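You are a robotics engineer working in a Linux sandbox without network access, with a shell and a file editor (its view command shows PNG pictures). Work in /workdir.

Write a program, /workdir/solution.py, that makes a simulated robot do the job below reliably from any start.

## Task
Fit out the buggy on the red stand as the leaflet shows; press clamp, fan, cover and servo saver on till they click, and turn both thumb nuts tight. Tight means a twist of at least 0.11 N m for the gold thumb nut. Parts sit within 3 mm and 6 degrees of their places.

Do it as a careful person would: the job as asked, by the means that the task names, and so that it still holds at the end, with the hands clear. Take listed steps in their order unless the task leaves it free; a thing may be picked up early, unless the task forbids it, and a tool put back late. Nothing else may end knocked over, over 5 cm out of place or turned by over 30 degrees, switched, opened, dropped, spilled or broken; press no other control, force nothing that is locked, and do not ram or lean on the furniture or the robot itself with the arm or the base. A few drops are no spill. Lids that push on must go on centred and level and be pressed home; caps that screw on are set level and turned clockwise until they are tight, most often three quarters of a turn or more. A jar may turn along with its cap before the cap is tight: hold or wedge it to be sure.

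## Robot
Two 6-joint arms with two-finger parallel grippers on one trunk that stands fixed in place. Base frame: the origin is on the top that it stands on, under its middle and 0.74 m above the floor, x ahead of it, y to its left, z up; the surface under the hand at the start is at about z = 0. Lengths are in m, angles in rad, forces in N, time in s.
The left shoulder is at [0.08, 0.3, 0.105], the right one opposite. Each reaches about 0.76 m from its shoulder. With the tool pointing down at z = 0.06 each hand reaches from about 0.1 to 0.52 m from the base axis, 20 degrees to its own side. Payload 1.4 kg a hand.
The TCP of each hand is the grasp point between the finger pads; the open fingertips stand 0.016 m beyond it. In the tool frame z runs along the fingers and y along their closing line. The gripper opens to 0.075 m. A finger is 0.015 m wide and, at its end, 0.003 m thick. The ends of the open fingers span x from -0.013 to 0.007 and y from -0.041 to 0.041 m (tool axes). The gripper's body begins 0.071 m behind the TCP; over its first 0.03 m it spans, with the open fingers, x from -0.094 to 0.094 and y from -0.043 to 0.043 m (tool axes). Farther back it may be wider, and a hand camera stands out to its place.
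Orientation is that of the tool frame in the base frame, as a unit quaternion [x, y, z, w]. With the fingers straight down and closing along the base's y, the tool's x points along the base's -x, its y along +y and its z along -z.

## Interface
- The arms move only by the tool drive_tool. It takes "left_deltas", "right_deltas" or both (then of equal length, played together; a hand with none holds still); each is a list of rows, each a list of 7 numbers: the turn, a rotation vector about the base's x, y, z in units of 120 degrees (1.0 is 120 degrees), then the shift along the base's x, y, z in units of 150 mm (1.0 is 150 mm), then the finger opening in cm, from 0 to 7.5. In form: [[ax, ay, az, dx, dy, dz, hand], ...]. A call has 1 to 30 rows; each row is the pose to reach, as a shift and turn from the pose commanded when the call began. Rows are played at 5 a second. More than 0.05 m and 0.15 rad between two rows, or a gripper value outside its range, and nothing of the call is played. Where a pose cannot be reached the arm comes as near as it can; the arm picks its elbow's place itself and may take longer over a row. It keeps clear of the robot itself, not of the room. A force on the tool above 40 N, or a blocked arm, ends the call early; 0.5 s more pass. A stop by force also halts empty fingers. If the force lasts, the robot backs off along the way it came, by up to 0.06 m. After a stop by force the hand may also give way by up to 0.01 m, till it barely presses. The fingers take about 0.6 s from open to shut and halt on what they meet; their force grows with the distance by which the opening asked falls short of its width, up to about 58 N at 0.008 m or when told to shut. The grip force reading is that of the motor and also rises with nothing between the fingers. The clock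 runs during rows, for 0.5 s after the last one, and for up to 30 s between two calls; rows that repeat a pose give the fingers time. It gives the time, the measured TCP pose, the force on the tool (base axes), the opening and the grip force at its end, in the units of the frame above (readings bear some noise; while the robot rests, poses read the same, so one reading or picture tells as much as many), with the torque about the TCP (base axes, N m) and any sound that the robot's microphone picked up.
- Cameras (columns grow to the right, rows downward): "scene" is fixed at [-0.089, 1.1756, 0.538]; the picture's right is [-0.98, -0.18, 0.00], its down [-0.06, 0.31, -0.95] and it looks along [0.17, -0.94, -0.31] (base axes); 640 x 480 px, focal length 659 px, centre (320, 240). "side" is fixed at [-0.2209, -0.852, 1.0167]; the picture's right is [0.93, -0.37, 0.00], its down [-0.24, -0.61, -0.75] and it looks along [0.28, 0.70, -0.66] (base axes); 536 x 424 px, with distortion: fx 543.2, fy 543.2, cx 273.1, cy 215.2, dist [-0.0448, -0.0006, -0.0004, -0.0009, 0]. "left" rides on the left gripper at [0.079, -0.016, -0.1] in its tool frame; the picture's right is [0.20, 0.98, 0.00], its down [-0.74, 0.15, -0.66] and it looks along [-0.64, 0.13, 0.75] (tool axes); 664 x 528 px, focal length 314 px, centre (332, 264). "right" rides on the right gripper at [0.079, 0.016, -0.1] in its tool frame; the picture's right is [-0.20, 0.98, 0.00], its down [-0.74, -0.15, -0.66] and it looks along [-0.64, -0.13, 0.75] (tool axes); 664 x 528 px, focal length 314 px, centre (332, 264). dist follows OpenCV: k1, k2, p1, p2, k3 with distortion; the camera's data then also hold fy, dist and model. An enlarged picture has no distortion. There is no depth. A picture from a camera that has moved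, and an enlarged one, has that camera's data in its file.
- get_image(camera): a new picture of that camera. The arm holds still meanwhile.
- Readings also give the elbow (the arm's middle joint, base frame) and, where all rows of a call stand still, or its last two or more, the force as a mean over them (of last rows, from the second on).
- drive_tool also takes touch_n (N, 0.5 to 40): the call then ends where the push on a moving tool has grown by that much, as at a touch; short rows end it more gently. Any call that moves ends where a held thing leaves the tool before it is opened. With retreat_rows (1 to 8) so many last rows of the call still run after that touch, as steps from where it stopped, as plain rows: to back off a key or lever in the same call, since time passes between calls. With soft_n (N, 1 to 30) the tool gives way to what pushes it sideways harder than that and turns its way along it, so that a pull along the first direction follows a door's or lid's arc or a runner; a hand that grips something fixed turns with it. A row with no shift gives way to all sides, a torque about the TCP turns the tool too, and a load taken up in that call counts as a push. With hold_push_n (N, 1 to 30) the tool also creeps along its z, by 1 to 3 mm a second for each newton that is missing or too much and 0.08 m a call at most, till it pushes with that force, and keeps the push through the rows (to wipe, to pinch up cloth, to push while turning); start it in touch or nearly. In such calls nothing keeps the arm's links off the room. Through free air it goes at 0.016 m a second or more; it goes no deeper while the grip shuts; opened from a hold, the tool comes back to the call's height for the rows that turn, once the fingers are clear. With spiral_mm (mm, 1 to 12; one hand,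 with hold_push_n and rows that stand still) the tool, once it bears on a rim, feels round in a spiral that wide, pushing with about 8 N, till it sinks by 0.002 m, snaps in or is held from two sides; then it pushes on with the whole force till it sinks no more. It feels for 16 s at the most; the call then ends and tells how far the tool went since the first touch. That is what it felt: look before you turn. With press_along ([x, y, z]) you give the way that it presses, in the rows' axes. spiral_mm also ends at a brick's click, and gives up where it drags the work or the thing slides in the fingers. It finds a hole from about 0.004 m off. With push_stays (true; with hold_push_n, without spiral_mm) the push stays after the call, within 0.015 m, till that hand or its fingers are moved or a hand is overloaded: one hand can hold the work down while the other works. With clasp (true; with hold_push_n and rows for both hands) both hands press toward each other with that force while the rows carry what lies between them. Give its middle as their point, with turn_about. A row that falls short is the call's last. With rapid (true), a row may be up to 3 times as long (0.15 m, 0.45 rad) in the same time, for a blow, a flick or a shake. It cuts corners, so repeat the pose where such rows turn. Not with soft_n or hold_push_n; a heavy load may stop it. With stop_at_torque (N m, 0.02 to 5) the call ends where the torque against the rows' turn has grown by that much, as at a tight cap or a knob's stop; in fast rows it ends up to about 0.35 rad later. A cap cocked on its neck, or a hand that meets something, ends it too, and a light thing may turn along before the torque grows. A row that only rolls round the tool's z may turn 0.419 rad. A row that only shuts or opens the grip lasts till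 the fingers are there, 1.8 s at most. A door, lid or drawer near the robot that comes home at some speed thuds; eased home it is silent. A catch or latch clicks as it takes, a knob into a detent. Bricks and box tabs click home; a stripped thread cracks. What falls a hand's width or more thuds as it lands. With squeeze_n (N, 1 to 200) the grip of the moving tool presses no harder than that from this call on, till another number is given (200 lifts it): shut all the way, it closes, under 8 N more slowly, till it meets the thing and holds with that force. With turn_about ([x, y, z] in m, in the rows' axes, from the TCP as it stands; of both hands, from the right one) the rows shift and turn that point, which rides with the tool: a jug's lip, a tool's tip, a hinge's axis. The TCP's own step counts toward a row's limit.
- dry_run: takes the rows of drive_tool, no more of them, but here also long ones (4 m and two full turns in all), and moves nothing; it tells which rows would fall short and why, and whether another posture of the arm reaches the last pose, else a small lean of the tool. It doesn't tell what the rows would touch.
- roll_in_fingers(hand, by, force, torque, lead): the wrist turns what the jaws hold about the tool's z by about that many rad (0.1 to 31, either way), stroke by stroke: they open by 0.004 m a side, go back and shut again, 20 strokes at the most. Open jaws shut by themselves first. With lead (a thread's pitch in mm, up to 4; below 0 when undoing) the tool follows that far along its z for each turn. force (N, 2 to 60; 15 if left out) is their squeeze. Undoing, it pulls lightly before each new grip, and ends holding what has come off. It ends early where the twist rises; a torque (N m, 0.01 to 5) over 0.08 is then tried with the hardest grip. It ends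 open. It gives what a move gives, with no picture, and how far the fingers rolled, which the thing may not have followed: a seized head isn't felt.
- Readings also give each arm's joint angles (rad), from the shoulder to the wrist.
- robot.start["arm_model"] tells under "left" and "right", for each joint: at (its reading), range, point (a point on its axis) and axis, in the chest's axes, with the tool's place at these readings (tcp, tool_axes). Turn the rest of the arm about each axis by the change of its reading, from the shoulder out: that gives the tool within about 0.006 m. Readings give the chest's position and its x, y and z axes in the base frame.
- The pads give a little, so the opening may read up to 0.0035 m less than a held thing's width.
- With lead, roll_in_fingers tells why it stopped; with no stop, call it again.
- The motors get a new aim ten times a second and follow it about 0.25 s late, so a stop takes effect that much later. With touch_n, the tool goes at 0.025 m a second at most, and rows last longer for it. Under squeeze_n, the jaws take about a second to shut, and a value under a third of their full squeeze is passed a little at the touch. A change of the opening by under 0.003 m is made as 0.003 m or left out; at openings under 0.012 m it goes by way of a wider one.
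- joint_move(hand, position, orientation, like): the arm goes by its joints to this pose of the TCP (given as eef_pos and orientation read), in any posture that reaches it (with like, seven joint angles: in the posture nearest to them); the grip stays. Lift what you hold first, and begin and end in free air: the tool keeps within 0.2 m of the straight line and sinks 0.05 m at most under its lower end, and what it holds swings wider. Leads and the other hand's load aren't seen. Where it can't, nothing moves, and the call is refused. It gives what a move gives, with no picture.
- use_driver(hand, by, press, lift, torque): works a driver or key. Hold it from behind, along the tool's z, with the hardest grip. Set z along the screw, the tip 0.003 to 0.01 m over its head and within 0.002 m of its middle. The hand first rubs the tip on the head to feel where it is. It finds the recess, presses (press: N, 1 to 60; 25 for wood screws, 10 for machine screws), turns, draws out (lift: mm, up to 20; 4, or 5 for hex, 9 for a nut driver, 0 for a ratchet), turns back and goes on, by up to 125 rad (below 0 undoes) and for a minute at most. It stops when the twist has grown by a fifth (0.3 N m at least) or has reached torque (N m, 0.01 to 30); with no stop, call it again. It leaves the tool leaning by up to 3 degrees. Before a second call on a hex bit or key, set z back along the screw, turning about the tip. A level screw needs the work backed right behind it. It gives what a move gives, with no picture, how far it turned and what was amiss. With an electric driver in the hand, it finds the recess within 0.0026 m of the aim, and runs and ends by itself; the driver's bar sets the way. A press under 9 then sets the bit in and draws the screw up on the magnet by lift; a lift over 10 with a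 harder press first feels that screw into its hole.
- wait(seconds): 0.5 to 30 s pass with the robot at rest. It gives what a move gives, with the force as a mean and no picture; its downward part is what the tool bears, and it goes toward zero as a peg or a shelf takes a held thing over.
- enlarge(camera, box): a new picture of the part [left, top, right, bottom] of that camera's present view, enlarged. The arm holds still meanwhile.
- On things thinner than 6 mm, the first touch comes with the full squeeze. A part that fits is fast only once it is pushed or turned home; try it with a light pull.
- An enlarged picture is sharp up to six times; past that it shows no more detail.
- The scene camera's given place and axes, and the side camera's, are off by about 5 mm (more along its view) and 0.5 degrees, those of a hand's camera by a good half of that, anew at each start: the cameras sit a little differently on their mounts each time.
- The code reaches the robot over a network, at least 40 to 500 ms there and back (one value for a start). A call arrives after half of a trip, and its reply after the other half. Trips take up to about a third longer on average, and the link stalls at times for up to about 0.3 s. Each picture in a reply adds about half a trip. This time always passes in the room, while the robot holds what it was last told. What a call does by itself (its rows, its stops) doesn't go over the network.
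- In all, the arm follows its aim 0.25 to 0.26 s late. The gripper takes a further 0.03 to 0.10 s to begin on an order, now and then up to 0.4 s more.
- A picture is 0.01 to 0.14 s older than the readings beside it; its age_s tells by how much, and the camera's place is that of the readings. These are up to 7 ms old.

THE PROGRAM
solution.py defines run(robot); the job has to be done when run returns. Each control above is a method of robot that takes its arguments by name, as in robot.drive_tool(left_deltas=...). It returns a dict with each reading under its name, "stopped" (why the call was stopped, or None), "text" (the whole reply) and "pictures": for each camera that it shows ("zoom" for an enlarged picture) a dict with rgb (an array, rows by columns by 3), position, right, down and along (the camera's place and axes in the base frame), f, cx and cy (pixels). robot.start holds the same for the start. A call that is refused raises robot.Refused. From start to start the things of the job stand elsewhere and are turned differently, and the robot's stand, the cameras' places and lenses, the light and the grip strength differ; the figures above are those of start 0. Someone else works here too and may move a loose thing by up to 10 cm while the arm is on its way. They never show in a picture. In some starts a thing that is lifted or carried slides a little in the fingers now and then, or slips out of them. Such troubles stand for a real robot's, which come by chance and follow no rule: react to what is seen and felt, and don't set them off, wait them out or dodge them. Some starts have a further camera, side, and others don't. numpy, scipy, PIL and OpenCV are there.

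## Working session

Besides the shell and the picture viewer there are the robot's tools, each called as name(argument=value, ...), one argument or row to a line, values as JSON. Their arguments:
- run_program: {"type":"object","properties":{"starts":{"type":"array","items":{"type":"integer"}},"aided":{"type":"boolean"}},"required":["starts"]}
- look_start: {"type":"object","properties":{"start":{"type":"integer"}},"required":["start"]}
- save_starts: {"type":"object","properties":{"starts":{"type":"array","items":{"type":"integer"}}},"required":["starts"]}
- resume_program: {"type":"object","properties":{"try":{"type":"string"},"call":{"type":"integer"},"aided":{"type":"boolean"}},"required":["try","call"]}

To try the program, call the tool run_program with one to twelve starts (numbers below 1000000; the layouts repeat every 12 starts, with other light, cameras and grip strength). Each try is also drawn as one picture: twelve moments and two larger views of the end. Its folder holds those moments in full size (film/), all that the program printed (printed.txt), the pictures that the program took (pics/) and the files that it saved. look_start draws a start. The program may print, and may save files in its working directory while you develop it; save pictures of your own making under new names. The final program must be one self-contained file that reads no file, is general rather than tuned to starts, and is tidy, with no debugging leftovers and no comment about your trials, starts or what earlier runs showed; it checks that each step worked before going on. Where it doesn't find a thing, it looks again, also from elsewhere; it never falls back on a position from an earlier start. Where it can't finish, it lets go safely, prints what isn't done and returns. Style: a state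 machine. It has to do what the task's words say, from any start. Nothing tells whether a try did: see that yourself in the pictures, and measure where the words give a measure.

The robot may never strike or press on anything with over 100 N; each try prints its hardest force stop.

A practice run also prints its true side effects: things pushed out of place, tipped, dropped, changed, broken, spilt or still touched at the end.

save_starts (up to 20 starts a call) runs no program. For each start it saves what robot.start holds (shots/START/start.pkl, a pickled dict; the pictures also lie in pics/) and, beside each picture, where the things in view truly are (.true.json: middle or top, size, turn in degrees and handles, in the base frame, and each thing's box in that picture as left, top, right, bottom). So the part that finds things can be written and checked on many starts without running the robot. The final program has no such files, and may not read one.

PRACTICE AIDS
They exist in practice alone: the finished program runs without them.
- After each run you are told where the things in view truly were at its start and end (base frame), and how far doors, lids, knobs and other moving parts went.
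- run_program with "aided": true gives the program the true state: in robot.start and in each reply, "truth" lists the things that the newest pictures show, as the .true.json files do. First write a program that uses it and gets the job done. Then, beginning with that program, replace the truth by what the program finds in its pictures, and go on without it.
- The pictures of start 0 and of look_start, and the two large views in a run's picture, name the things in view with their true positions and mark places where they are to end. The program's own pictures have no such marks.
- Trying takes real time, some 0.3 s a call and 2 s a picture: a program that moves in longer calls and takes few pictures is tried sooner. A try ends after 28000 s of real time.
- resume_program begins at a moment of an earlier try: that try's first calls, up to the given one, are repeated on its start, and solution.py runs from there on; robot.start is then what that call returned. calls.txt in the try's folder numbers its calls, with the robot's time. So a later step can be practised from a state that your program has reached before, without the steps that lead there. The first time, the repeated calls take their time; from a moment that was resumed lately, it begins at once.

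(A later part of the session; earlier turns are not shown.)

```bash
cd /workdir; wc -l src/*; cat dev/build.py | head -80
```

```text
      0 src/__pycache__
     17 src/devlog.py
     31 src/devtruth.py
      7 src/head.txt
    275 src/s10_finder.py
    281 src/s11_job.py
    183 src/s1_geometry.py
    193 src/s2_shapes.py
    223 src/s3_models.py
    352 src/s4_vision.py
    166 src/s5_planning.py
    289 src/s6_arm.py
    534 src/s7_grasps.py
    159 src/s8_sighting.py
    349 src/s9_handling.py
   3059 total
"""python dev/build.py [OUT]: src/s*.py without the DEV lines -> one file"""
import glob,re,sys,ast
HEAD=open('/workdir/src/head.txt').read()
out=[]
for f in sorted(glob.glob('/workdir/src/s[0-9]*.py'),key=lambda f:int(re.search(r'/s(\d+)_',f)[1])):
    out.append(''.join(l for l in open(f) if not l.rstrip().endswith('# DEV')).strip('\n'))
text=HEAD+re.sub(r'\n{4,}','\n\n\n','\n\n\n'.join(out))+'\n'
text=re.sub(r'\n\n\n(    def |    #)',r'\n\n\1',text)
tree=ast.parse(text)
open(sys.argv[1] if len(sys.argv)>1 else '/workdir/final.py','w').write(text)
# unused names
names=[n.id for n in ast.walk(tree) if isinstance(n,ast.Name) and isinstance(n.ctx,ast.Load)]+[n.attr for n in ast.walk(tree) if isinstance(n,ast.Attribute) and isinstance(n.ctx,ast.Load)]
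used=set(names)
for n in ast.walk(tree):
    if isinstance(n,(ast.FunctionDef,ast.ClassDef)) and n.name not in used and not n.name.startswith('__') and n.name!='run': print('unused def',n.name)
    if isinstance(n,ast.Attribute) and isinstance(n.ctx,ast.Store) and n.attr not in used: print('unused attr',n.attr,n.lineno)
    if isinstance(n,ast.FunctionDef):
        loads={m.id for m in ast.walk(n) if isinstance(m,ast.Name) and isinstance(m.ctx,ast.Load)}
        for v in {m.id for m in ast.walk(n) if isinstance(m,ast.Name) and isinstance(m.ctx,ast.Store)}|{a.arg for a in n.args.args}:
            if v not in loads and v not in('_','self'): print('unused local',n.name,v)
for n in tree.body:
    if isinstance(n,ast.Assign):
        for m in ast.walk(n):
            if isinstance(m,ast.Name) and isinstance(m.ctx,ast.Store) and m.id not in used: print('unused global',m.id)
    if isinstance(n,(ast.Import,ast.ImportFrom)):
        for a in n.names:
            if (a.asname or a.name) not in used: print('unused import',a.name)
import builtins
defined=set(dir(builtins))|{m.id for m in ast.walk(tree) if isinstance(m,ast.Name) and isinstance(m.ctx,ast.Store)}|{m.name for m in ast.walk(tree) if isinstance(m,(ast.FunctionDef,ast.ClassDef,ast.ExceptHandler))}|{m.arg for m in ast.walk(tree) if isinstance(m,ast.arg)}|{a.asname or a.name for m in ast.walk(tree) if isinstance(m,(ast.Import,ast.ImportFrom)) for a in m.names}
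print('undefined',{n.id for n in ast.walk(tree) if isinstance(n,ast.Name)}-defined)
L=text.split('\n');print(len(L),'lines; longer than 130:',[i+1 for i,l in enumerate(L) if len(l)>130])
```

```bash
cd /workdir; cat src/s11_job.py
```

```text
from s10_finder import *  # DEV
import devlog  # DEV

# ----------------------------------------------------------------------------------------------------------------------
# The job, as a state machine: each state is a method that returns the next one
# ----------------------------------------------------------------------------------------------------------------------
STEPS = [(kind, seat) for kind in KIT for seat in kind.seats]
MOST_SETBACKS, MOST_RAKINGS, HARD_RAKING = 10, 8, 15
MISHAPS = (Trouble, ArithmeticError, LookupError, ValueError)


class Job:
    def __init__(self, link):
        self.link, self.bench = link, Bench({hand: Arm(link, hand) for hand in HANDS})
        self.step, self.setbacks, self.rakings, self.clicks = 0, 0, 0, 0
        self.finder, self.rounds, self.wanted, self.placed = None, 0, [MOTOR], False
        self.part, self.hand, self.holds, self.stuck, self.pushed, self.trouble, self.unsurveyed = [None] * 7

    def run(self, state):
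        while state:
            state = self.attempt(state)

    def attempt(self, state):
        try:
            return state()
        except MISHAPS as trouble:
            note('TROUBLE', trouble if isinstance(trouble, Trouble) else __import__('traceback').format_exc())  # DEV
            self.trouble, self.setbacks = trouble, self.setbacks + 1
            self.unsurveyed = state if state in (self.locate, self.survey) else None
            return self.recover if self.setbacks <= MOST_SETBACKS else self.give_up

    def loose(self, kind):
        return [part for part in self.bench.parts if part.kind is kind and part.seat is None]

    def options(self, part, seat=None):
        """Each arm's grasps of a part where it lies, or on a seat."""
        return [Options(self.bench.planned_space(arm, part), part.kind, part.where if seat is None else seat, seat is not None)
                for arm in self.bench.arms.values()]

    def seat_options(self, part):
        return self.options(part, part.kind.seats[sum(other.kind is part.kind for other in self.bench.parts if other.seat is not None)])

    # Getting to know the bench

    def locate(self):
        """Finds the buggy, and by it where each hand truly is."""
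        bench = self.bench
        bench.table, bench.buggy = Table(np.eye(4)), []
        for arm in bench.arms.values():
            arm.unlearn()
        first, buggy = find_buggy(bench)
        for arm in bench.arms.values():
            arm.origin = inv(buggy)
        bench.table, bench.buggy = Table(inv(buggy)), [(BUGGY, np.eye(4))]
        sights = list(calibrate(bench, first, 5))
        bench.other(first).origin, bench.table = first.base, Table(first.base)
        note('base off', step_of(devlog.LINK.chassis @ first.base) * 1000)  # DEV
        self.finder = Finder(bench)
        for sight in itertools.chain(sights, calibrate(bench, bench.other(first), 5)):
            self.finder.keep(sight)
        bench.table.account_for(BUGGY, np.eye(4), 0.02)
        return self.survey

    def survey(self):
        """Looks all over the table."""
        for _ in range(16):
            if not self.finder.explore(60):
                break
        self.finder.trim()
        return self.search

    def search(self):
        """Follows up what the pictures suggest, and takes more of them while parts are missing."""
        self.finder.follow_up(max(0.35 - 0.04 * self.rounds, 0.15), 1 + self.rounds // 2, max(PROOF - 0.04 * self.rounds, 0.18))
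        note('missing', [kind.name for kind in self.finder.missing()])  # DEV
        if not set(self.finder.missing()) & set(KIT if self.rounds < 4 and self.step == 0 else self.wanted):
            self.rounds = 0
            if not self.finder.missing():
                self.finder.forget()
            return self.choose
        self.rounds += 1
        if self.rounds > 10:
            self.trouble = Trouble('not all parts can be found')
            return self.give_up
        for _ in range(3):
            self.finder.explore(0, 1 + 0.8 * self.rounds)
        return self.search

    # Choosing what to do next

    def choose(self):
        """Goes for the next part of the leaflet. The nuts have to be within the fingers' reach while the strap is still loose."""
        if self.step == len(STEPS):
            return self.finish
        kind = STEPS[self.step][0]
        self.wanted = [NUT, STRAP] if kind is STRAP else [kind]
        if set(self.wanted) & set(self.finder.missing()):
            return self.search
        for part in sum(map(self.loose, self.wanted), [])[:None if kind is STRAP else 1]:
            self.part, self.hand, picks = part, None, self.options(part)
            hard = min(cheapest(pick.costs, pick.hold)[0] for pick in picks) > WORST_HOLD
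            if hard and STRAP not in (part.kind, *[p.kind for p in self.bench.parts if p.seat is not None]) and self.rakings < MOST_RAKINGS:
                self.stuck, self.wanted = part, self.wanted + [STRAP]
                return self.free if self.loose(STRAP) else self.search
        move = next_move(self.bench, part, picks, self.seat_options(part))[1]
        if move is None:
            raise Trouble(f'there is no way to take the {kind.name}')
        return self.begin(part, move)

    def free(self):
        """Goes for the strap to rake a part into the open, or first for a neighbour that is in the way of that."""
        stuck, strap = self.stuck, self.loose(STRAP)[0]
        self.rakings += 1
        cost, move = rake_move(self.bench, stuck, strap, self.options(strap))
        note('rake', stuck.kind.name, stuck.middle * 1000, cost)  # DEV
        if cost > HARD_RAKING:
            gaps = {part: distance_to([part.thing], apply(stuck.where, skin(stuck.kind)), 0.1).min()
                    for part in self.bench.parts if part.seat is None and part not in (stuck, strap)}
            for part in sorted((part for part in gaps if gaps[part] < 0.09), key=gaps.get):
                clearing_cost, clearing = staged_move(self.bench, part, first_holds(self.options(part)),
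                                                      self.seat_options(part), [stuck.middle])
                if clearing_cost < cost:
                    return self.begin(part, clearing)
        if move is None:
            self.rakings = MOST_RAKINGS
            return self.choose
        return self.begin(strap, move)

    def begin(self, part, move):
        self.part, self.holds, self.hand = part, move, Hand(self.bench, move[0].arm)
        first, last = self.holds  # DEV
        note('MOVE', part.kind.name, first.arm.hand, first.cost, np.arccos(min(1, -first.tool[2, 2])) / DEG, '>', last.cost, np.arccos(min(1, -last.tool[2, 2])) / DEG, 'seat' if getattr(last, 'seated', 0) else last.where[:3, 3] * 1000, getattr(last, 'shift', 0) * 1000, 'tip', apply(first.grasp, TIP) * 1000, 'w', first.width * 1000)  # DEV
        return self.take

    # Moving and fitting parts

    def take(self):
        self.hand.grab(self.part, self.holds[0])
        self.hand.lift(self.holds[0])
        goal = self.holds[1]
        return self.rake if isinstance(goal, Sweep) else self.seat if goal.seated else self.put_down

    def put_down(self):
        self.hand.put_down(self.holds[1])
        return self.follow if self.pushed else self.choose

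    def rake(self):
        sweep = self.holds[1]
        self.hand.go(shifted(sweep.tool, sweep.loaded_way[-1]))
        self.pushed = sweep.pushed
        self.hand.rake(sweep)
        return self.set_aside

    def set_aside(self):
        """Finds a free place for what the hand holds."""
        space, away = self.bench.planned_space(self.hand.arm, self.part), [self.pushed.middle] if self.pushed else []
        move = staged_move(self.bench, self.part, [(space, self.holds[0])], self.seat_options(self.part), away)[1]
        if move is None:
            raise Trouble(f'there is no free place for the {self.part.kind.name}')
        self.holds = move
        note('aside', move[1].cost, move[1].where[:3, 3] * 1000)  # DEV
        return self.put_down

    def follow(self):
        """Looks where a part has been pushed to."""
        part, self.pushed = self.pushed, None
        self.look_for(part)
        return self.choose

    def look_for(self, part):
        self.bench.parts.remove(part)
        self.finder.forget(part.middle)
        self.finder.inspect(part.kind, part.where)

    def seat(self):
        self.clicks = self.link.clicks
        self.hand.seat(self.holds[1], self.setbacks < 3)
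        return self.release

    def release(self):
        hold = self.holds[1]
        self.part.where, self.placed = hold.where, True
        self.hand.leave(hold.gap, hold.open_way)
        return self.tighten if self.part.kind is NUT else self.check

    def retake(self):
        """Takes hold again of a part that has not gone home."""
        hold = copy.copy(self.holds[1])
        hold.where, hold.grasp = self.part.where, shifted(hold.grasp, Z * self.part.kind.drop)
        hold.tool = hold.where @ hold.grasp
        self.holds = hold, self.holds[1]
        self.hand.grab(self.part, hold)
        if self.hand.comes_off():
            self.placed = False
            self.hand.lift(hold)
            return self.seat
        if self.part.kind.button is not None:
            self.hand.press(self.clicks)
        return self.release

    def tighten(self):
        arcs = {arm: turning_arc(self.bench.planned_space(arm, self.part), self.part.where) for arm in self.bench.arms.values()}
        arm = max(arcs, key=lambda arm: len(arcs[arm]) + 8 * (arm is self.hand.arm))
        self.hand = Hand(self.bench, arm)
        if len(arcs[arm]) < 5 or not self.hand.tighten(arcs[arm]):
            raise Trouble('the thumb nut does not get tight')
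        return self.check

    def check(self):
        """Looks whether the part lies on its seat; where it does not seem to, looks once more from elsewhere."""
        bench, arm, part, seat = self.bench, self.hand.arm, self.part, self.holds[1].where
        clicked = part.kind.button is not None and self.link.clicks > self.clicks
        for again in (False, True):
            for q in free_views(bench, arm, [part.middle], [0.16, 0.2], [50, 65], 0.03, 1) if again else ():
                bench.travel(arm, q, OPEN)
            sight = arm.look([None, zoom_on(arm, corners_round(part.kind, seat, 0.02))])
            fit_buggy(bench, sight)
            fit = fit_placed(bench, sight, part, seat)
            versus(part, part.where)  # DEV
            home = is_home(part.kind, part.where, seat)
            if clicked or home and fit.score > (0.5 if again else 0.7):
                part.where = part.where if home else seat
                return self.advance
        if fit.score < 0.4:
            raise Lost(f'the {part.kind.name} is not on its seat')
        raise Trouble(f'the {part.kind.name} has not gone home')

    def advance(self):
        self.part.seat, self.hand, self.part, self.placed = self.holds[1].where, None, None, False
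        self.step, self.setbacks, self.rakings = self.step + 1, 0, 0
        for arm in self.bench.arms.values():
            arm.take_heart()
        return self.choose

    # Setbacks and the end

    def recover(self):
        """Gets the hand clear, lays aside what it still holds, and looks anew for a part that is lost."""
        if self.unsurveyed:
            return self.unsurveyed
        hand, part = self.hand, self.part
        if hand:
            hand.arm.failures.append(hand.arm.tool())
            if hand.arm.load and hand.grips(self.holds[0]) and not self.placed:
                hand.back_off()
                return self.set_aside
            if hand.arm.load and not self.placed:
                part.where = resting(part.kind, hand.where)
            hand.let_go(self.holds[0].gap)
        if self.placed and not isinstance(self.trouble, Lost):
            return self.tighten if part.kind is NUT else self.retake
        self.hand, self.part, self.placed = None, None, False
        if part:
            self.look_for(part)
        return self.follow if self.pushed else self.choose

    def give_up(self):
        """Tells what is not done, and lays down what is still in the hand."""
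        print(f'Giving up, as {self.trouble}. Not fitted:', ', '.join(kind.name for kind, _ in STEPS[self.step:]))
        if self.hand:
            with contextlib.suppress(*MISHAPS):
                if self.hand.arm.load and not self.placed:
                    self.hand.back_off()
                    self.set_aside()
                    self.hand.put_down(self.holds[1])
            with contextlib.suppress(*MISHAPS):
                self.hand.let_go(self.holds[0].gap)
        return self.finish

    def finish(self):
        for arm in self.bench.arms.values():
            with contextlib.suppress(*MISHAPS):
                self.bench.park(arm)
        print(f'{self.step} of {len(STEPS)} parts are fitted.')
        note('FINISHED')  # DEV
        return None


def run(robot):
    job = Job(Link(robot))
    job.run(job.locate)
```

```bash
cd /workdir; cat src/s9_handling.py
```

```text
from s8_sighting import *  # DEV
from devtruth import versus, nut_truth  # DEV

# ----------------------------------------------------------------------------------------------------------------------
# Handwork
# ----------------------------------------------------------------------------------------------------------------------
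NUT_TWIST = 0.13     # N m; the stop goes by what the twist has beyond the joints' friction
NUT_SQUEEZE = 40     # N; with this grip the fingers slip on the knurl before the thread can strip


class Lost(Trouble):
    """A part is not where it was believed to be."""


class Hand:
    """What an arm does with parts."""

    def __init__(self, bench, arm):
        self.bench, self.arm = bench, arm

    @property
    def where(self):
        """The pose of the part in the hand."""
        return self.arm.tool() @ self.arm.held

    def go(self, tool, gap=None):
        self.bench.travel(self.arm, self.arm.solve(tool)[0], gap)

    def carry(self, poses, step=0.012, force=None, point=None):
        """Leads the part through some poses; at the last one it bears with a force on a point given in its own frame."""
        point = apply(poses[-1], np.zeros(3) if point is None else point)
        self.arm.glide([where @ inv(self.arm.held) for where in poses], step, None, force, point)

    def hover(self, where, tolerance=0.0006):
        self.carry([where])
        self.arm.settle(where @ inv(self.arm.held), tolerance)

    # Taking and leaving

    def look_again(self, part, where):
        """Has a last look at a part, and one more for as long as it is not quite where it was."""
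        arm, part.where = self.arm, where
        for _ in range(3):
            sight, before = arm.look([zoom_on(arm, corners_round(part.kind, part.where))]), part.middle
            fit = fit_part(self.bench, sight, part, [0.006, 0.006, 0.001, 0.006, 0.006, 0.1], 0.05)
            if fit.points < 40:
                return
            part.where = sight.camera @ fit.where if fit.score > 0.3 else part.where
            if fit.score <= 0.3 or norm((part.where - where)[:3, 3]) > 0.02:
                break
            if norm(part.middle - before) < 0.006:
                return
        raise Lost(f'the {part.kind.name} is not where it was')

    def grab(self, part, hold):
        """Closes the fingers on a part."""
        arm, kind = self.arm, part.kind
        self.go(shifted(hold.tool, hold.open_way[-1]), hold.gap)
        self.look_again(part, hold.where)
        versus(part, part.where)  # DEV
        tool = part.where @ hold.grasp
        near = shifted(tool, unit(hold.open_way[0]) * min(0.01, norm(hold.open_way[0])))
        arm.glide([shifted(tool, offset) for offset in hold.open_way[::-1]] + [near])
        arm.settle(near, 0.001, 2)
        arm.glide([tool], 0.003)
        arm.settle(tool, 0.001, 2)
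        miss = (inv(tool) @ arm.tool())[:3, 3]
        if norm(miss) > 0.005:
            note('miss', miss * 1000, arm.reading('force'))  # DEV
            raise Trouble(f'the fingers do not get round the {kind.name}')
        arm.set_grip(0)
        note('grip', miss * 1000, arm.gap * 1000, hold.width * 1000, arm.reading('gripper_force'), arm.reading('force'))  # DEV
        if not self.grips(hold):
            self.leave(hold.gap, hold.open_way)
            raise Lost(f'the fingers did not close on the {kind.name} as they should')
        arm.load, arm.held = part, shifted(inv(hold.grasp), -miss * (1, 0, 1))

    def lift(self, hold):
        tool = self.arm.tool()
        self.arm.glide([shifted(tool, offset) for offset in hold.loaded_way], 0.008)
        note('lifted', self.arm.gap * 1000, self.arm.reading('force'), (self.arm.tool() - tool)[:3, 3] * 1000 - hold.loaded_way[-1] * 1000)  # DEV

    def grips(self, hold):
        return abs(self.arm.gap + 0.0007 - hold.width) < 0.003

    def check_load(self, sight=None):
        """Finds how the part sits in the fingers; tells whether it could be made out."""
        arm = self.arm
        if arm.gap < 0.003:
            raise Lost(f'the {arm.load.kind.name} has left the fingers')
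        fit = fit_load(self.bench, sight or arm.look([zoom_on(arm, corners_round(arm.load.kind, self.where))]))
        if fit.score > 0.4:
            arm.held = arm.mount @ fit.where
        return fit.score > 0.5

    def has_slid(self, hold):
        slip = self.arm.held @ hold.grasp
        return norm(apply(slip, TIP) - TIP) > 0.007 or norm(turn_of(slip[:3, :3])) > 10 * DEG

    def leave(self, gap, way):
        """Opens the fingers and draws the hand back."""
        arm = self.arm
        arm.load = None
        arm.glide([arm.tool()])
        arm.set_grip(gap)
        tool = arm.tool()
        arm.glide([shifted(tool, offset) for offset in way], 0.008)

    def back_off(self):
        """Draws the hand, and what it holds, into free air."""
        arm, space = self.arm, self.bench.space(self.arm)
        if space.all(arm.q[None])[0] < 0.008:
            tool, load = arm.tool(), apply(arm.held, skin(arm.load.kind)) if arm.load else finger_cloud(arm.gap, FINGER_EDGES)
            way = way_out(space, tool, arm.gap, load)[1] or [unit(Z - tool[:3, 2]) * 0.03]
            arm.glide([shifted(tool, offset) for offset in way], 0.006)

    def let_go(self, gap):
        self.arm.load = None
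        self.arm.set_grip(max(self.arm.gap, gap))
        self.back_off()

    def land(self, where, beyond=0.004):
        """Lowers the part to a pose and some way beyond; tells how far above that pose it comes to rest."""
        self.hover(shifted(where, Z * 0.003))
        self.carry([shifted(where, -Z * beyond)], 0.0015)
        return (self.where - where)[2, 3]

    def put_down(self, hold):
        part = self.arm.load
        self.go(shifted(hold.tool, hold.loaded_way[-1]))
        self.check_load()
        self.carry([shifted(hold.where, offset) for offset in hold.loaded_way[::-1]])
        self.land(hold.where)
        part.where = resting(part.kind, self.where)
        note('put down', *self.off(hold.where))  # DEV
        self.leave(hold.gap, hold.open_way)

    # Raking

    def rake(self, sweep):
        """Pushes a part along with the strap, bit by bit for as long as it yields, and comes back the same way."""
        arm, part = self.arm, sweep.pushed
        sight = arm.look([None, zoom_on(arm, corners_round(STRAP, self.where))])
        self.check_load(sight)
        world = fit_buggy(self.bench, sight)
        start = sweep.where if world is None else world @ sweep.where
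        way = [shifted(start, offset) for offset in sweep.loaded_way]
        self.carry(way[::-1], 0.008)
        self.hover(start, 0.001)
        for offset in along([sweep.shift], 0.025):
            self.carry([shifted(start, offset)], 0.006, unit(offset) * 0.5 * part.kind.weight, apply(inv(start), part.middle))
            note('raked', offset * 1000, *self.off(shifted(start, offset)))  # DEV
            if (shifted(start, offset) - self.where)[:3, 3] @ unit(offset) > 0.012:
                break
        part.where = shifted(part.where, unit(sweep.shift) * max((self.where - start)[:3, 3] @ unit(sweep.shift) - RAKE_GAP, 0))
        self.carry([start, *way], 0.01)

    # Seating

    def sight_seat(self, seat):
        """Looks at the part in the hand and at its seat; gives the seat as the arm has it."""
        arm, kind = self.arm, self.arm.load.kind
        sight = arm.look([None, zoom_on(arm, np.vstack([corners_round(kind, where) for where in (seat, self.where)]))])
        self.check_load(sight)
        world = fit_buggy(self.bench, sight)
        if world is None:
            raise Trouble('the buggy is not where it was')
        arm.load.where = sight.tool @ arm.held
        versus(arm.load, arm.load.where)  # DEV
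        for base in self.bench.parts:
            if base.kind.name == kind.base:
                fit = fit_part(self.bench, sight, base, [0.0005, 0.0005, 0.0003, 0.005, 0.005, 0.015])
                base.where = sight.camera @ fit.where if fit.score > 0.5 else base.where
                versus(base, base.where)  # DEV
                seat = base.where @ inv(base.seat) @ seat
        return world @ seat

    def approach(self, hold, wary):
        """Brings the part over its seat; gives the seat as the arm has it. If wary, a part that has slid is not seated."""
        kind = self.arm.load.kind
        self.go(shifted(hold.tool, hold.loaded_way[-1]))
        if (not self.check_load() or self.has_slid(hold)) and wary:
            raise Trouble(f'the {kind.name} does not sit well in the fingers')
        self.carry([shifted(hold.where, offset) for offset in hold.loaded_way[:0:-1] + [Z * (kind.entry + 0.007)]])
        seat = self.sight_seat(hold.where)
        self.hover(shifted(seat, Z * (kind.entry + 0.004)), 0.001)
        return seat

    def seat(self, hold, wary):
        """Puts the part in its place and presses it on if it has to click; the fingers stay on it."""
        kind = self.arm.load.kind
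        way_in = {MOTOR: self.lay_in, CLAMP: self.clip_on, SAVER: self.slip_on, STRAP: self.slip_on, NUT: self.slip_on}
        seat = self.approach(hold, wary)
        for _ in range(3):
            clicks = self.arm.link.clicks
            with contextlib.suppress(Stopped):
                if way_in.get(kind, self.slide_in)(seat) and (kind.button is None or self.press(clicks)):
                    return
            if self.arm.link.clicks > clicks and kind.button is not None or not self.comes_off():
                return
            self.carry([shifted(self.where, Z * 0.003), shifted(seat, Z * (kind.entry + 0.007))], 0.004)
            seat = self.sight_seat(hold.where)
        raise Trouble(f'the {kind.name} does not go into its place')

    def lay_in(self, seat):
        """Lowers the motor behind its front plate, and then along that plate past the stop at its rear."""
        ahead = seat[:3, 0]
        self.hover(shifted(seat, Z * (MOTOR.entry + 0.003) - ahead * 0.0025), 0.001)
        self.carry([shifted(seat, Z * 0.014 - ahead * 0.0025)], 0.002)
        note('behind', *self.off(seat))  # DEV
        for height, down in ((0.014, 0), (MOTOR.drop, 1)):
            self.carry([shifted(seat, Z * height + ahead * 0.0015)], 0.0012, ahead * 1.4 - Z * down)
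            note('along', *self.off(seat))  # DEV
        self.carry([shifted(seat, Z * MOTOR.drop + ahead * 0.0007)], 0.0012)
        note('laid', *self.off(seat))  # DEV
        return (self.where - seat)[2, 3] < MOTOR.drop + 0.0028

    def clip_on(self, seat):
        height = self.land(shifted(seat, Z * CLAMP.rim), 0.006)
        note('laid', *self.off(seat))  # DEV
        return height < 0.006

    def slip_on(self, seat):
        """Taps the part on its studs, each time where its holes are the most likely to meet them, till it sinks.

        The first tap is meant to miss. It tells how high the studs are, and so how far the camera was out along its view.
        Where the part sinks only a little, it is on the edge of a hole, and the next taps stay close by.
        """
        kind, tool = self.arm.load.kind, self.arm.tool()
        guesses = self.bench.random.standard_t(5, (700, 3)) * (0.0013, 0.0013, 0.004 * (kind is STRAP))
        chances, bias = np.ones(len(guesses)), np.zeros(3)

        def nearness(aim):
            return np.exp(-(norm((guesses - aim) * (1, 1, 0.08 * (kind is STRAP))) / 0.0011) ** 2)

        view, neighbours = (tool @ self.arm.mount - seat)[:3, 3], nearness(guesses[:, None])
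        rise = self.tap(seat, np.r_[unit(inv(seat)[:2, :3] @ tool[:3, 1]) * 0.0038, 0])[1]
        seat = shifted(seat, np.clip(rise, -0.0035, 0.0035) * np.r_[0.6 * view[:2] / view[2], 1])
        for _ in range(18):
            aim = guesses[(neighbours @ chances).argmax()] - bias
            tried, rise = self.tap(seat, aim)
            if rise > -0.0009:
                seat = shifted(seat, Z * 0.5 * rise)
                chances *= 1 - 0.75 * nearness(tried)
            elif self.sink(seat, max(kind.rim - 0.005, 0)) < 0.7 * kind.rim:
                return kind is not STRAP or self.sink(seat, 0) < 0.003
            else:
                chances *= 0.2 + nearness(tried) ** 0.4 * (1 - 0.7 * nearness(tried) ** 3)
            bias += 0.35 * (tried - aim - bias)
        return False

    def tap(self, seat, aim):
        """Sets the part on its studs at an (x, y, yaw); gives the one at which it rests, and how far above their tops."""
        rim = self.arm.load.kind.rim
        top = seat @ flat(*aim[:2], rim, aim[2])
        above = shifted(top, Z * 0.003)
        self.carry([shifted(self.where, Z * max(0, (above - self.where)[2, 3])), above, top], 0.0015)
        note('tap', aim * 1000)  # DEV
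        height = self.sink(seat, rim - 0.001)
        here = inv(seat) @ self.where
        return np.r_[here[:2, 3], yaw_of(here)], height - rim

    def sink(self, seat, height):
        """Pushes the part straight down toward a height over its seat; gives the height that it gets to."""
        here = inv(seat) @ self.where
        self.carry([seat @ flat(*here[:2, 3], height, yaw_of(here))] * 2, 0.002, -Z * 3.5)
        note('   sink', height * 1000, *self.off(seat))  # DEV
        return (self.where - seat)[2, 3]

    def off(self, seat):  # DEV
        return np.r_[(self.where - seat)[:3, 3] * 1000, turn_of((self.where @ inv(seat))[:3, :3]) / DEG], self.arm.reading('force')  # DEV

    def slide_in(self, seat):
        """Sets the part on the rim of its tray, dips one corner into it, slides that home and brings the rest down."""
        kind = self.arm.load.kind
        way = np.r_[np.sign(inv(seat)[:2, :3] @ self.arm.tool()[:3, 0] + 0.01 * np.array([1, -1])) * (kind.corner != 0), 0]
        low = np.r_[kind.corner, 0] * way
        onward, push = seat[:3, :3] @ way, 1.8 + 0.4 * kind.weight
        start = shifted(seat, Z * kind.rim - onward * (0.0024 + 0.0002 * kind.weight))
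        rim = self.land(start)
        note('rim', *self.off(seat))  # DEV
        angles = 0.0015 / np.clip(np.abs(kind.corner), 0.0143, 0.0344) * np.sign(low[:2])
        dip = pose(turn([-angles[1], angles[0], 0]))
        self.carry([shifted(start, Z * rim) @ dip], 0.003, -Z * 3, low)
        note('dip', *self.off(seat))  # DEV
        home = shifted(seat, onward * 0.0007 + Z * rim)
        self.carry([shifted(home, Z * kind.rim) @ dip], 0.001, onward * push - Z * 2, low)
        note('slid', *self.off(seat))  # DEV
        self.carry([shifted(home, Z * (kind.rim - 0.002)), home], 0.002, onward * push - Z * 4)
        note('level', *self.off(seat))  # DEV
        self.carry([shifted(seat, Z * rim)], 0.001, -Z * 4)
        note('down', *self.off(seat))  # DEV
        return kind.button is not None or (self.where - seat)[2, 3] - rim < 0.4 * kind.rim

    def press(self, clicks):
        """Pushes the part straight down, harder and harder; tells whether it has clicked."""
        where, button, link = self.where, self.arm.load.kind.button, self.arm.link
        for force in range(9, 50, 6):
            if link.clicks > clicks or self.arm.reading('force')[2] > 28:
                break
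            self.carry([where] * 2, 0.001, -Z * force, button * (1, 1, 0))
            note('press', force, *self.off(where))  # DEV
        self.carry([where] * 2, 0.001)
        return link.clicks > clicks

    def comes_off(self):
        """Tries the part with a pull that is too light to lift the buggy."""
        where = self.where
        self.carry([shifted(where, Z * 0.007)], 0.002)
        note('pull', *self.off(where))  # DEV
        if (self.where - where)[2, 3] > 0.0025:
            return True
        self.carry([where], 0.002)
        return False

    # Tightening

    def tighten(self, arc):
        """Turns a nut stroke by stroke, till the twist has ended two strokes on end."""
        arm, stops = self.arm, 0
        self.go(shifted(arc[0], Z * 0.035), NUT_GAP)
        world = fit_buggy(self.bench, arm.look([None, FAR_HALF]))
        arc = arc if world is None else world @ arc
        arm.glide([arc[0]], 0.008)
        for stroke in range(450 // len(arc)):
            arm.settle(arc[0], 0.001, 2)
            starting = stroke * len(arc) < 50
            arm.set_grip(0, 12 if starting else NUT_SQUEEZE)
            if abs(arm.gap - 0.019) > 0.003:
                raise Lost('the thumb nut is not on its stud')
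            stops = stops + 1 if self.meets_twist(arc, 2 * starting) else 0
            reached = apart(arc, arm.tool())[1].argmin()
            note('stroke', stroke, stops, reached, arm.reading('wrist_torque'), nut_truth(arc))  # DEV
            arm.set_grip(NUT_GAP)
            if stops == 2:
                break
            arm.follow(arm.solve(arc[reached::-1])[0])
        arm.glide([shifted(arm.tool(), Z * 0.04)], 0.008)
        return stops == 2

    def meets_twist(self, arc, push):
        way = self.arm.solve(arc[1:])[0]
        try:
            self.arm.follow(way, push=self.arm.bearing(way[len(way) // 2], -Z * push), stop_at_torque=NUT_TWIST)
        except Stopped as stop:
            if 'torque' not in str(stop):
                raise
            return True
        return False
```

```bash
cd /workdir; cat src/s3_models.py | sed -n 1,150p
```

```text
from s2_shapes import *  # DEV

# ----------------------------------------------------------------------------------------------------------------------
# The buggy on its stand, in the buggy's frame: the origin lies on the table midway between the axles, y points to the
# nose and z up
# ----------------------------------------------------------------------------------------------------------------------
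DECK = 43.0


def buggy_shape():
    deck = [
        *tray('black', -36, 0, 48.2, 136.2, (DECK, 50), 2), *tray('black', 32, -17, 35.2, 35.2, (DECK, 47.5), 2),
        *tray('black', 32, 31, 37.2, 25.2, (DECK, 47.5), 2), *tray('black', 32, 76, 41.2, 21.2, (DECK, 51.6), 2),
        block('blue', (6.2, 53.6), (-85.8, -50.2), (DECK, 44.5)), block('blue', (-0.9, 0.7), (-79.7, -56.3), (DECK, 53.5)),
        block('black', (63.5, 65.8), (-43.5, 87.6), (DECK, 48)), block('black', (-65.9, -63.5), 175.2, (DECK, 48)),
    ]
    for s in (-1, 1):
        deck += [
            disc('blue', 2, 8.2, DECK, 66.5, (-36, 80 * s), 16), disc('white', 2, 5, 66.5, 78, (-36, 80 * s), 16),
            block('blue', (16.3, 43.8), (-68 + 18.6 * s, -68 + 21.8 * s), (DECK, 59.4)),
            block('blue', (55.6, 58.2), (-68 + 8.4 * s, -68 + 20.6 * s), (DECK, 69.4)),
            block('blue', (32 + 22.8 * s, 32 + 27.7 * s), (70.3, 81.7), (DECK, 67.6)),
        ]
    body = [
        prism('plate', [(a * x, b * y) for x, y in ((65.8, 89.7), (40, 98)) for a in (-1, 1) for b in (-1, 1)], 2, 40, DECK),
        *mirrored([prism('plate', [(a * x, y) for x, y in ((40, 98), (32.2, 118), (20, 149.6)) for a in (-1, 1)], 2, 40, DECK)], 1),
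        block('stand', 139.6, 175, (32, 40)), *mirrored([block('stand', (66, 71), 90, (40, 48.1))]),
        block('black', 41, (113.8, 149), (DECK, 70.2)), block('black', 43.4, (-113.4, -147), (DECK, 76)),
        block('black', 24.8, (-113.4, -95), (DECK, 78.7)), block('black', 71, (147, 167.4), (40.5, 50.5)),
        disc('white', 0, 55.3, 66, 70.3, (-101, 62.5)),
    ]
    side = [disc('black', 0, 70.4, 74.4, 99, (y, 62)) for y in (-130, 130)] + [disc('black', 2, 6, DECK, 61.6, (22, 104), 12)]
    side += [prism('blue', [(0, z), (16.7, z), (37.9, 106.2), (35.3, 111.6), (0, 101.1)], 1, y, y + 3)
             for y, z in ((131.7, 70.2), (-125.4, 76))]
    side += mirrored([prism('black', [(20, 113.2), (20, 146.8), (64.5, 140), (64.5, 120)], 2, DECK, 47.5),
                      block('black', (64.5, 74), (123.8, 136.2), (DECK, 72.5))], 1)
    rods = [rod('any', (36, y, 106), (55, y, 50), 17) for y in (141, -134)] + [rod('any', (22, 104, 55), (72, 118, 55), 3)]
    rods += [rod('any', (20, y, z), (72, y, z), 4) for y in (130, -130) for z in (58, 70)]
    rods = mirrored(rods) + [rod('any', (13, -101, 63), (66, -101, 63), 4), rod('any', (-22, 104, 55), (22, 104, 55), 4)]
    foot = [block('any', 112, 140, (0, 6)), disc('any', 2, 54, 6, 32, sides=16)]
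    return Shape(deck + body + mirrored(side), rods + foot)


BUGGY = buggy_shape()


# ----------------------------------------------------------------------------------------------------------------------
# The kit. A part's frame has the buggy's axes once the part is seated, and its origin in the underside.
# ----------------------------------------------------------------------------------------------------------------------
class Kind:
    """A sort of part.

    seats: where its origin belongs. base: the kind that it sits on. turns: how often it looks the same in a full turn.
    grips: for each way to pinch it, the heading of the closing line, the width and the spots where the fingertips may end.
    pinches: more such ways, which serve only to move it about on the table.
    entry: how far above its seat it comes level with anything that may stop it.
    rim: how far above its seat it rests where it has missed its tray, stud or cradle.
    corner: the corner of its underside, where it goes into a tray; negative where it goes over one, 0 where it is round.
    button: where it is pressed till it clicks. rests: how it may lie on the table. weight: in N.
    drop: how far above its seat it is let go, where the fingers have no room further down.
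    """

    def __init__(self, name, shape, seats, grips, rim, entry=None, turns=1, corner=None, button=None, base=None,
                 rests=(np.eye(4),), weight=0.2, drop=0, pinches=()):
        self.name, self.shape, self.turns, self.base, self.weight = name, shape, turns, base, weight
        self.seats, self.rests = [pose(p=np.array(seat) * MM) for seat in seats], np.array(rests)
        self.grips, self.pinches = [[(heading * DEG, width * MM, np.array(places) * MM) for heading, width, places in ways]
                                    for ways in (grips, pinches)]
        self.rim, self.entry, self.drop = rim * MM, (entry or rim) * MM, drop * MM
        self.button, self.corner = [None if v is None else np.array(v) * MM for v in (button, corner)]
        self.alike = flat(0, 0, 0, np.arange(turns) * 2 * np.pi / turns)


def spots(xs, ys, zs):
    return list(itertools.product(xs, ys, zs))


def motor_kind():
    axis = (0, 18)
    solids = [disc('silver', 0, 36, -23.4, 25, axis), disc('black', 0, 33.7, -26.4, -23.4, axis),
              disc('silver', 0, 11.5, 25, 28.5, axis, 16), disc('gold', 0, 12, 31.2, 36.8, axis, 16)]
    shape = Shape(solids, [disc('any', 0, 3, 28.5, 31.2, axis, 8)], 0.99)
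    return Kind('motor', shape, [(29, -68, 44.5)], [(90, 36, spots((0, -10, 10, -19, 20), [0], [13]))], 9, 23,
                weight=1.6, drop=2.5)


def clamp_kind():
    angles = np.linspace(0, np.pi / 2, 6)
    half = [prism('red', [(r * np.cos(a), 3 + r * np.sin(a)) for r in (18.4, 21.9) for a in pair], 0, -12.9, 12.9)
            for pair in zip(angles, angles[1:])] + [block('red', 25.8, (18.4, 21.9), (0, 3))]
    fins = [block('red', 25.8, (y - 0.8, y + 0.8), (4 + np.sqrt(18.4 ** 2 - y ** 2), 33.7)) for y in range(-15, 16, 5)]
    grips = [(0, 25.8, spots([0], [0], [25])), (90, 43.8, spots((0, -5, 5), [0], (3.5, 6.5)))]
    rests = [np.eye(4)] + [pose(rot(1, -s * np.pi / 2), (0.017 * s, 0, 0.0129)) for s in (1, -1)]
    return Kind('clamp', Shape(mirrored(half, 1) + fins), [(30, -68, 59.5)], grips, 3, 21, 2, button=(0, 0, 33.7),
                rests=rests)


def controller_kind():
    grooves = [block('groove', 29, (k * 3.66 - 1.21, k * 3.66 + 1.21), (19, 19.7)) for k in range(-3, 4)]
    solids = [rounded('black', 34, 34, (0, 11.8), 0.6), block('orange', 34, 34, (11.8, 19.65)), *grooves,
              *tray('orange', 0, 0, 29, 29, (19.65, 22.85), 1.8)]
    grips = [(0, 34, spots([0], (0, -11, 11), (9, 5))), (90, 34, spots((0, -11, 11), [0], (9, 5)))]
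    return Kind('speed controller', Shape(solids, looks=0.991), [(32, -17, DECK)], grips, 4, turns=2, corner=(17, 17), weight=0.5)


def fan_kind():
    shape = Shape([rounded('black', 28, 28, (0, 11.1), 1), disc('white', 2, 9.2, 10.8, 11.15, sides=20)], looks=0.985)
    grips = [(0, 28, spots([0], (0, -9, 9), [6]))]
    return Kind('fan', shape, [(32, -17, DECK + 19.7)], grips, 3.2, turns=4, corner=(14, 14), button=(0, 0, 11),
                base='speed controller')


def receiver_kind():
    shape = Shape([rounded('purple', 36, 24, (0, 16), 0.9), block('white', (-16.1, 5), 20.2, (15.5, 16.1)),
                   block('black', (7.5, 15.5), 19, (15.5, 16.1))], looks=0.992)
    grips = [(0, 36, spots([0], (0, -7, 7), (7, 5))), (90, 24, spots((0, -12, 12), [0], (7, 5)))]
    return Kind('receiver', shape, [(32, 31, DECK)], grips, 4, corner=(18, 12))


def cover_kind():
    grips = [(0, 45.6, spots([0], (0, -11, 11), [7])), (90, 33.6, spots((0, -16, 16), [0], [7]))]
    shape = Shape([rounded('clear', 45.4, 33.4, (0, 19), 1.2)])
    return Kind('cover', shape, [(32, 31, DECK)], grips, 7.5, 16, 2, (-21, -15), (0, 0, 19))


def servo_kind():
    solids = [rounded('black', 39.9, 19.8, (0, 34.1), 1.1), block('band', 40, 19.9, (9.5, 21.2)),
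              block('black', 54, 17.8, (26.5, 28.1)), block('white', (0, 18.2), 16.3, (34, 34.2)),
              disc('black', 2, 13.2, 34.1, 37.8, (-10.1, 0), 20), disc('gold', 2, 5.7, 37.8, 41, (-10.1, 0), 16)]
    grips = [(90, 20, spots((0, -11, 11), [0], (18, 12)))]
    return Kind('servo', Shape(solids, looks=0.993), [(32, 76, DECK)], grips, 8.6, 25, corner=(20, 10), weight=0.5,
                pinches=[(90, 20, spots((-18, 18), [0], (18, 27))), (0, 54, spots([0], (0, -6, 6), [23]))])


def saver_kind():
    arm = prism('white', [(-5.2, 0), (5.2, 0), (3.1, 23.9), (-3.1, 23.9)], 2, 7.9, 11)
    shape = Shape([disc('white', 2, 15, 0, 11, sides=24), arm], [disc('any', 2, 5, 11, 17, (0, 20.5), 10)])
    grips = [(heading, 15, spots([0], [0], (3, 5))) for heading in (0, -20, 20)]
    pinches = [(heading, 15, spots([0], [0], [4])) for heading in (-38, 38)] + [(0, 7.5, spots([0], [17], [5]))]
    pinches += [(90, 31.4, spots([0], [8.2], [4]))]
    return Kind('servo saver', shape, [(22, 76, DECK + 38)], grips, 3.5, button=(0, 0, 11), base='servo', pinches=pinches)


def pack_kind():
    section = [(s * (11.7 + 12 * np.cos(a)), 12 + 12 * np.sin(a)) for a in np.linspace(-1, 1, 9) * np.pi / 2 for s in (1, -1)]
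    shape = Shape([prism('black', section, 1, -66.3, 66.3), block('label', 31, (-47.3, 36.3), (23.5, 24.1)),
                   block('white', 24.9, (-1.5, 33.8), (23.5, 24.15))])
    grips = [(0, 47, spots([0], (0, -12, 12, -24, 24), [9]))]
    return Kind('pack', shape, [(-36, 0, DECK)], grips, 7, corner=(0, 67.5), weight=3,
                pinches=[(0, 47, spots([0], (-36, 36, -47, 47, -58, 58), [9]))])
```

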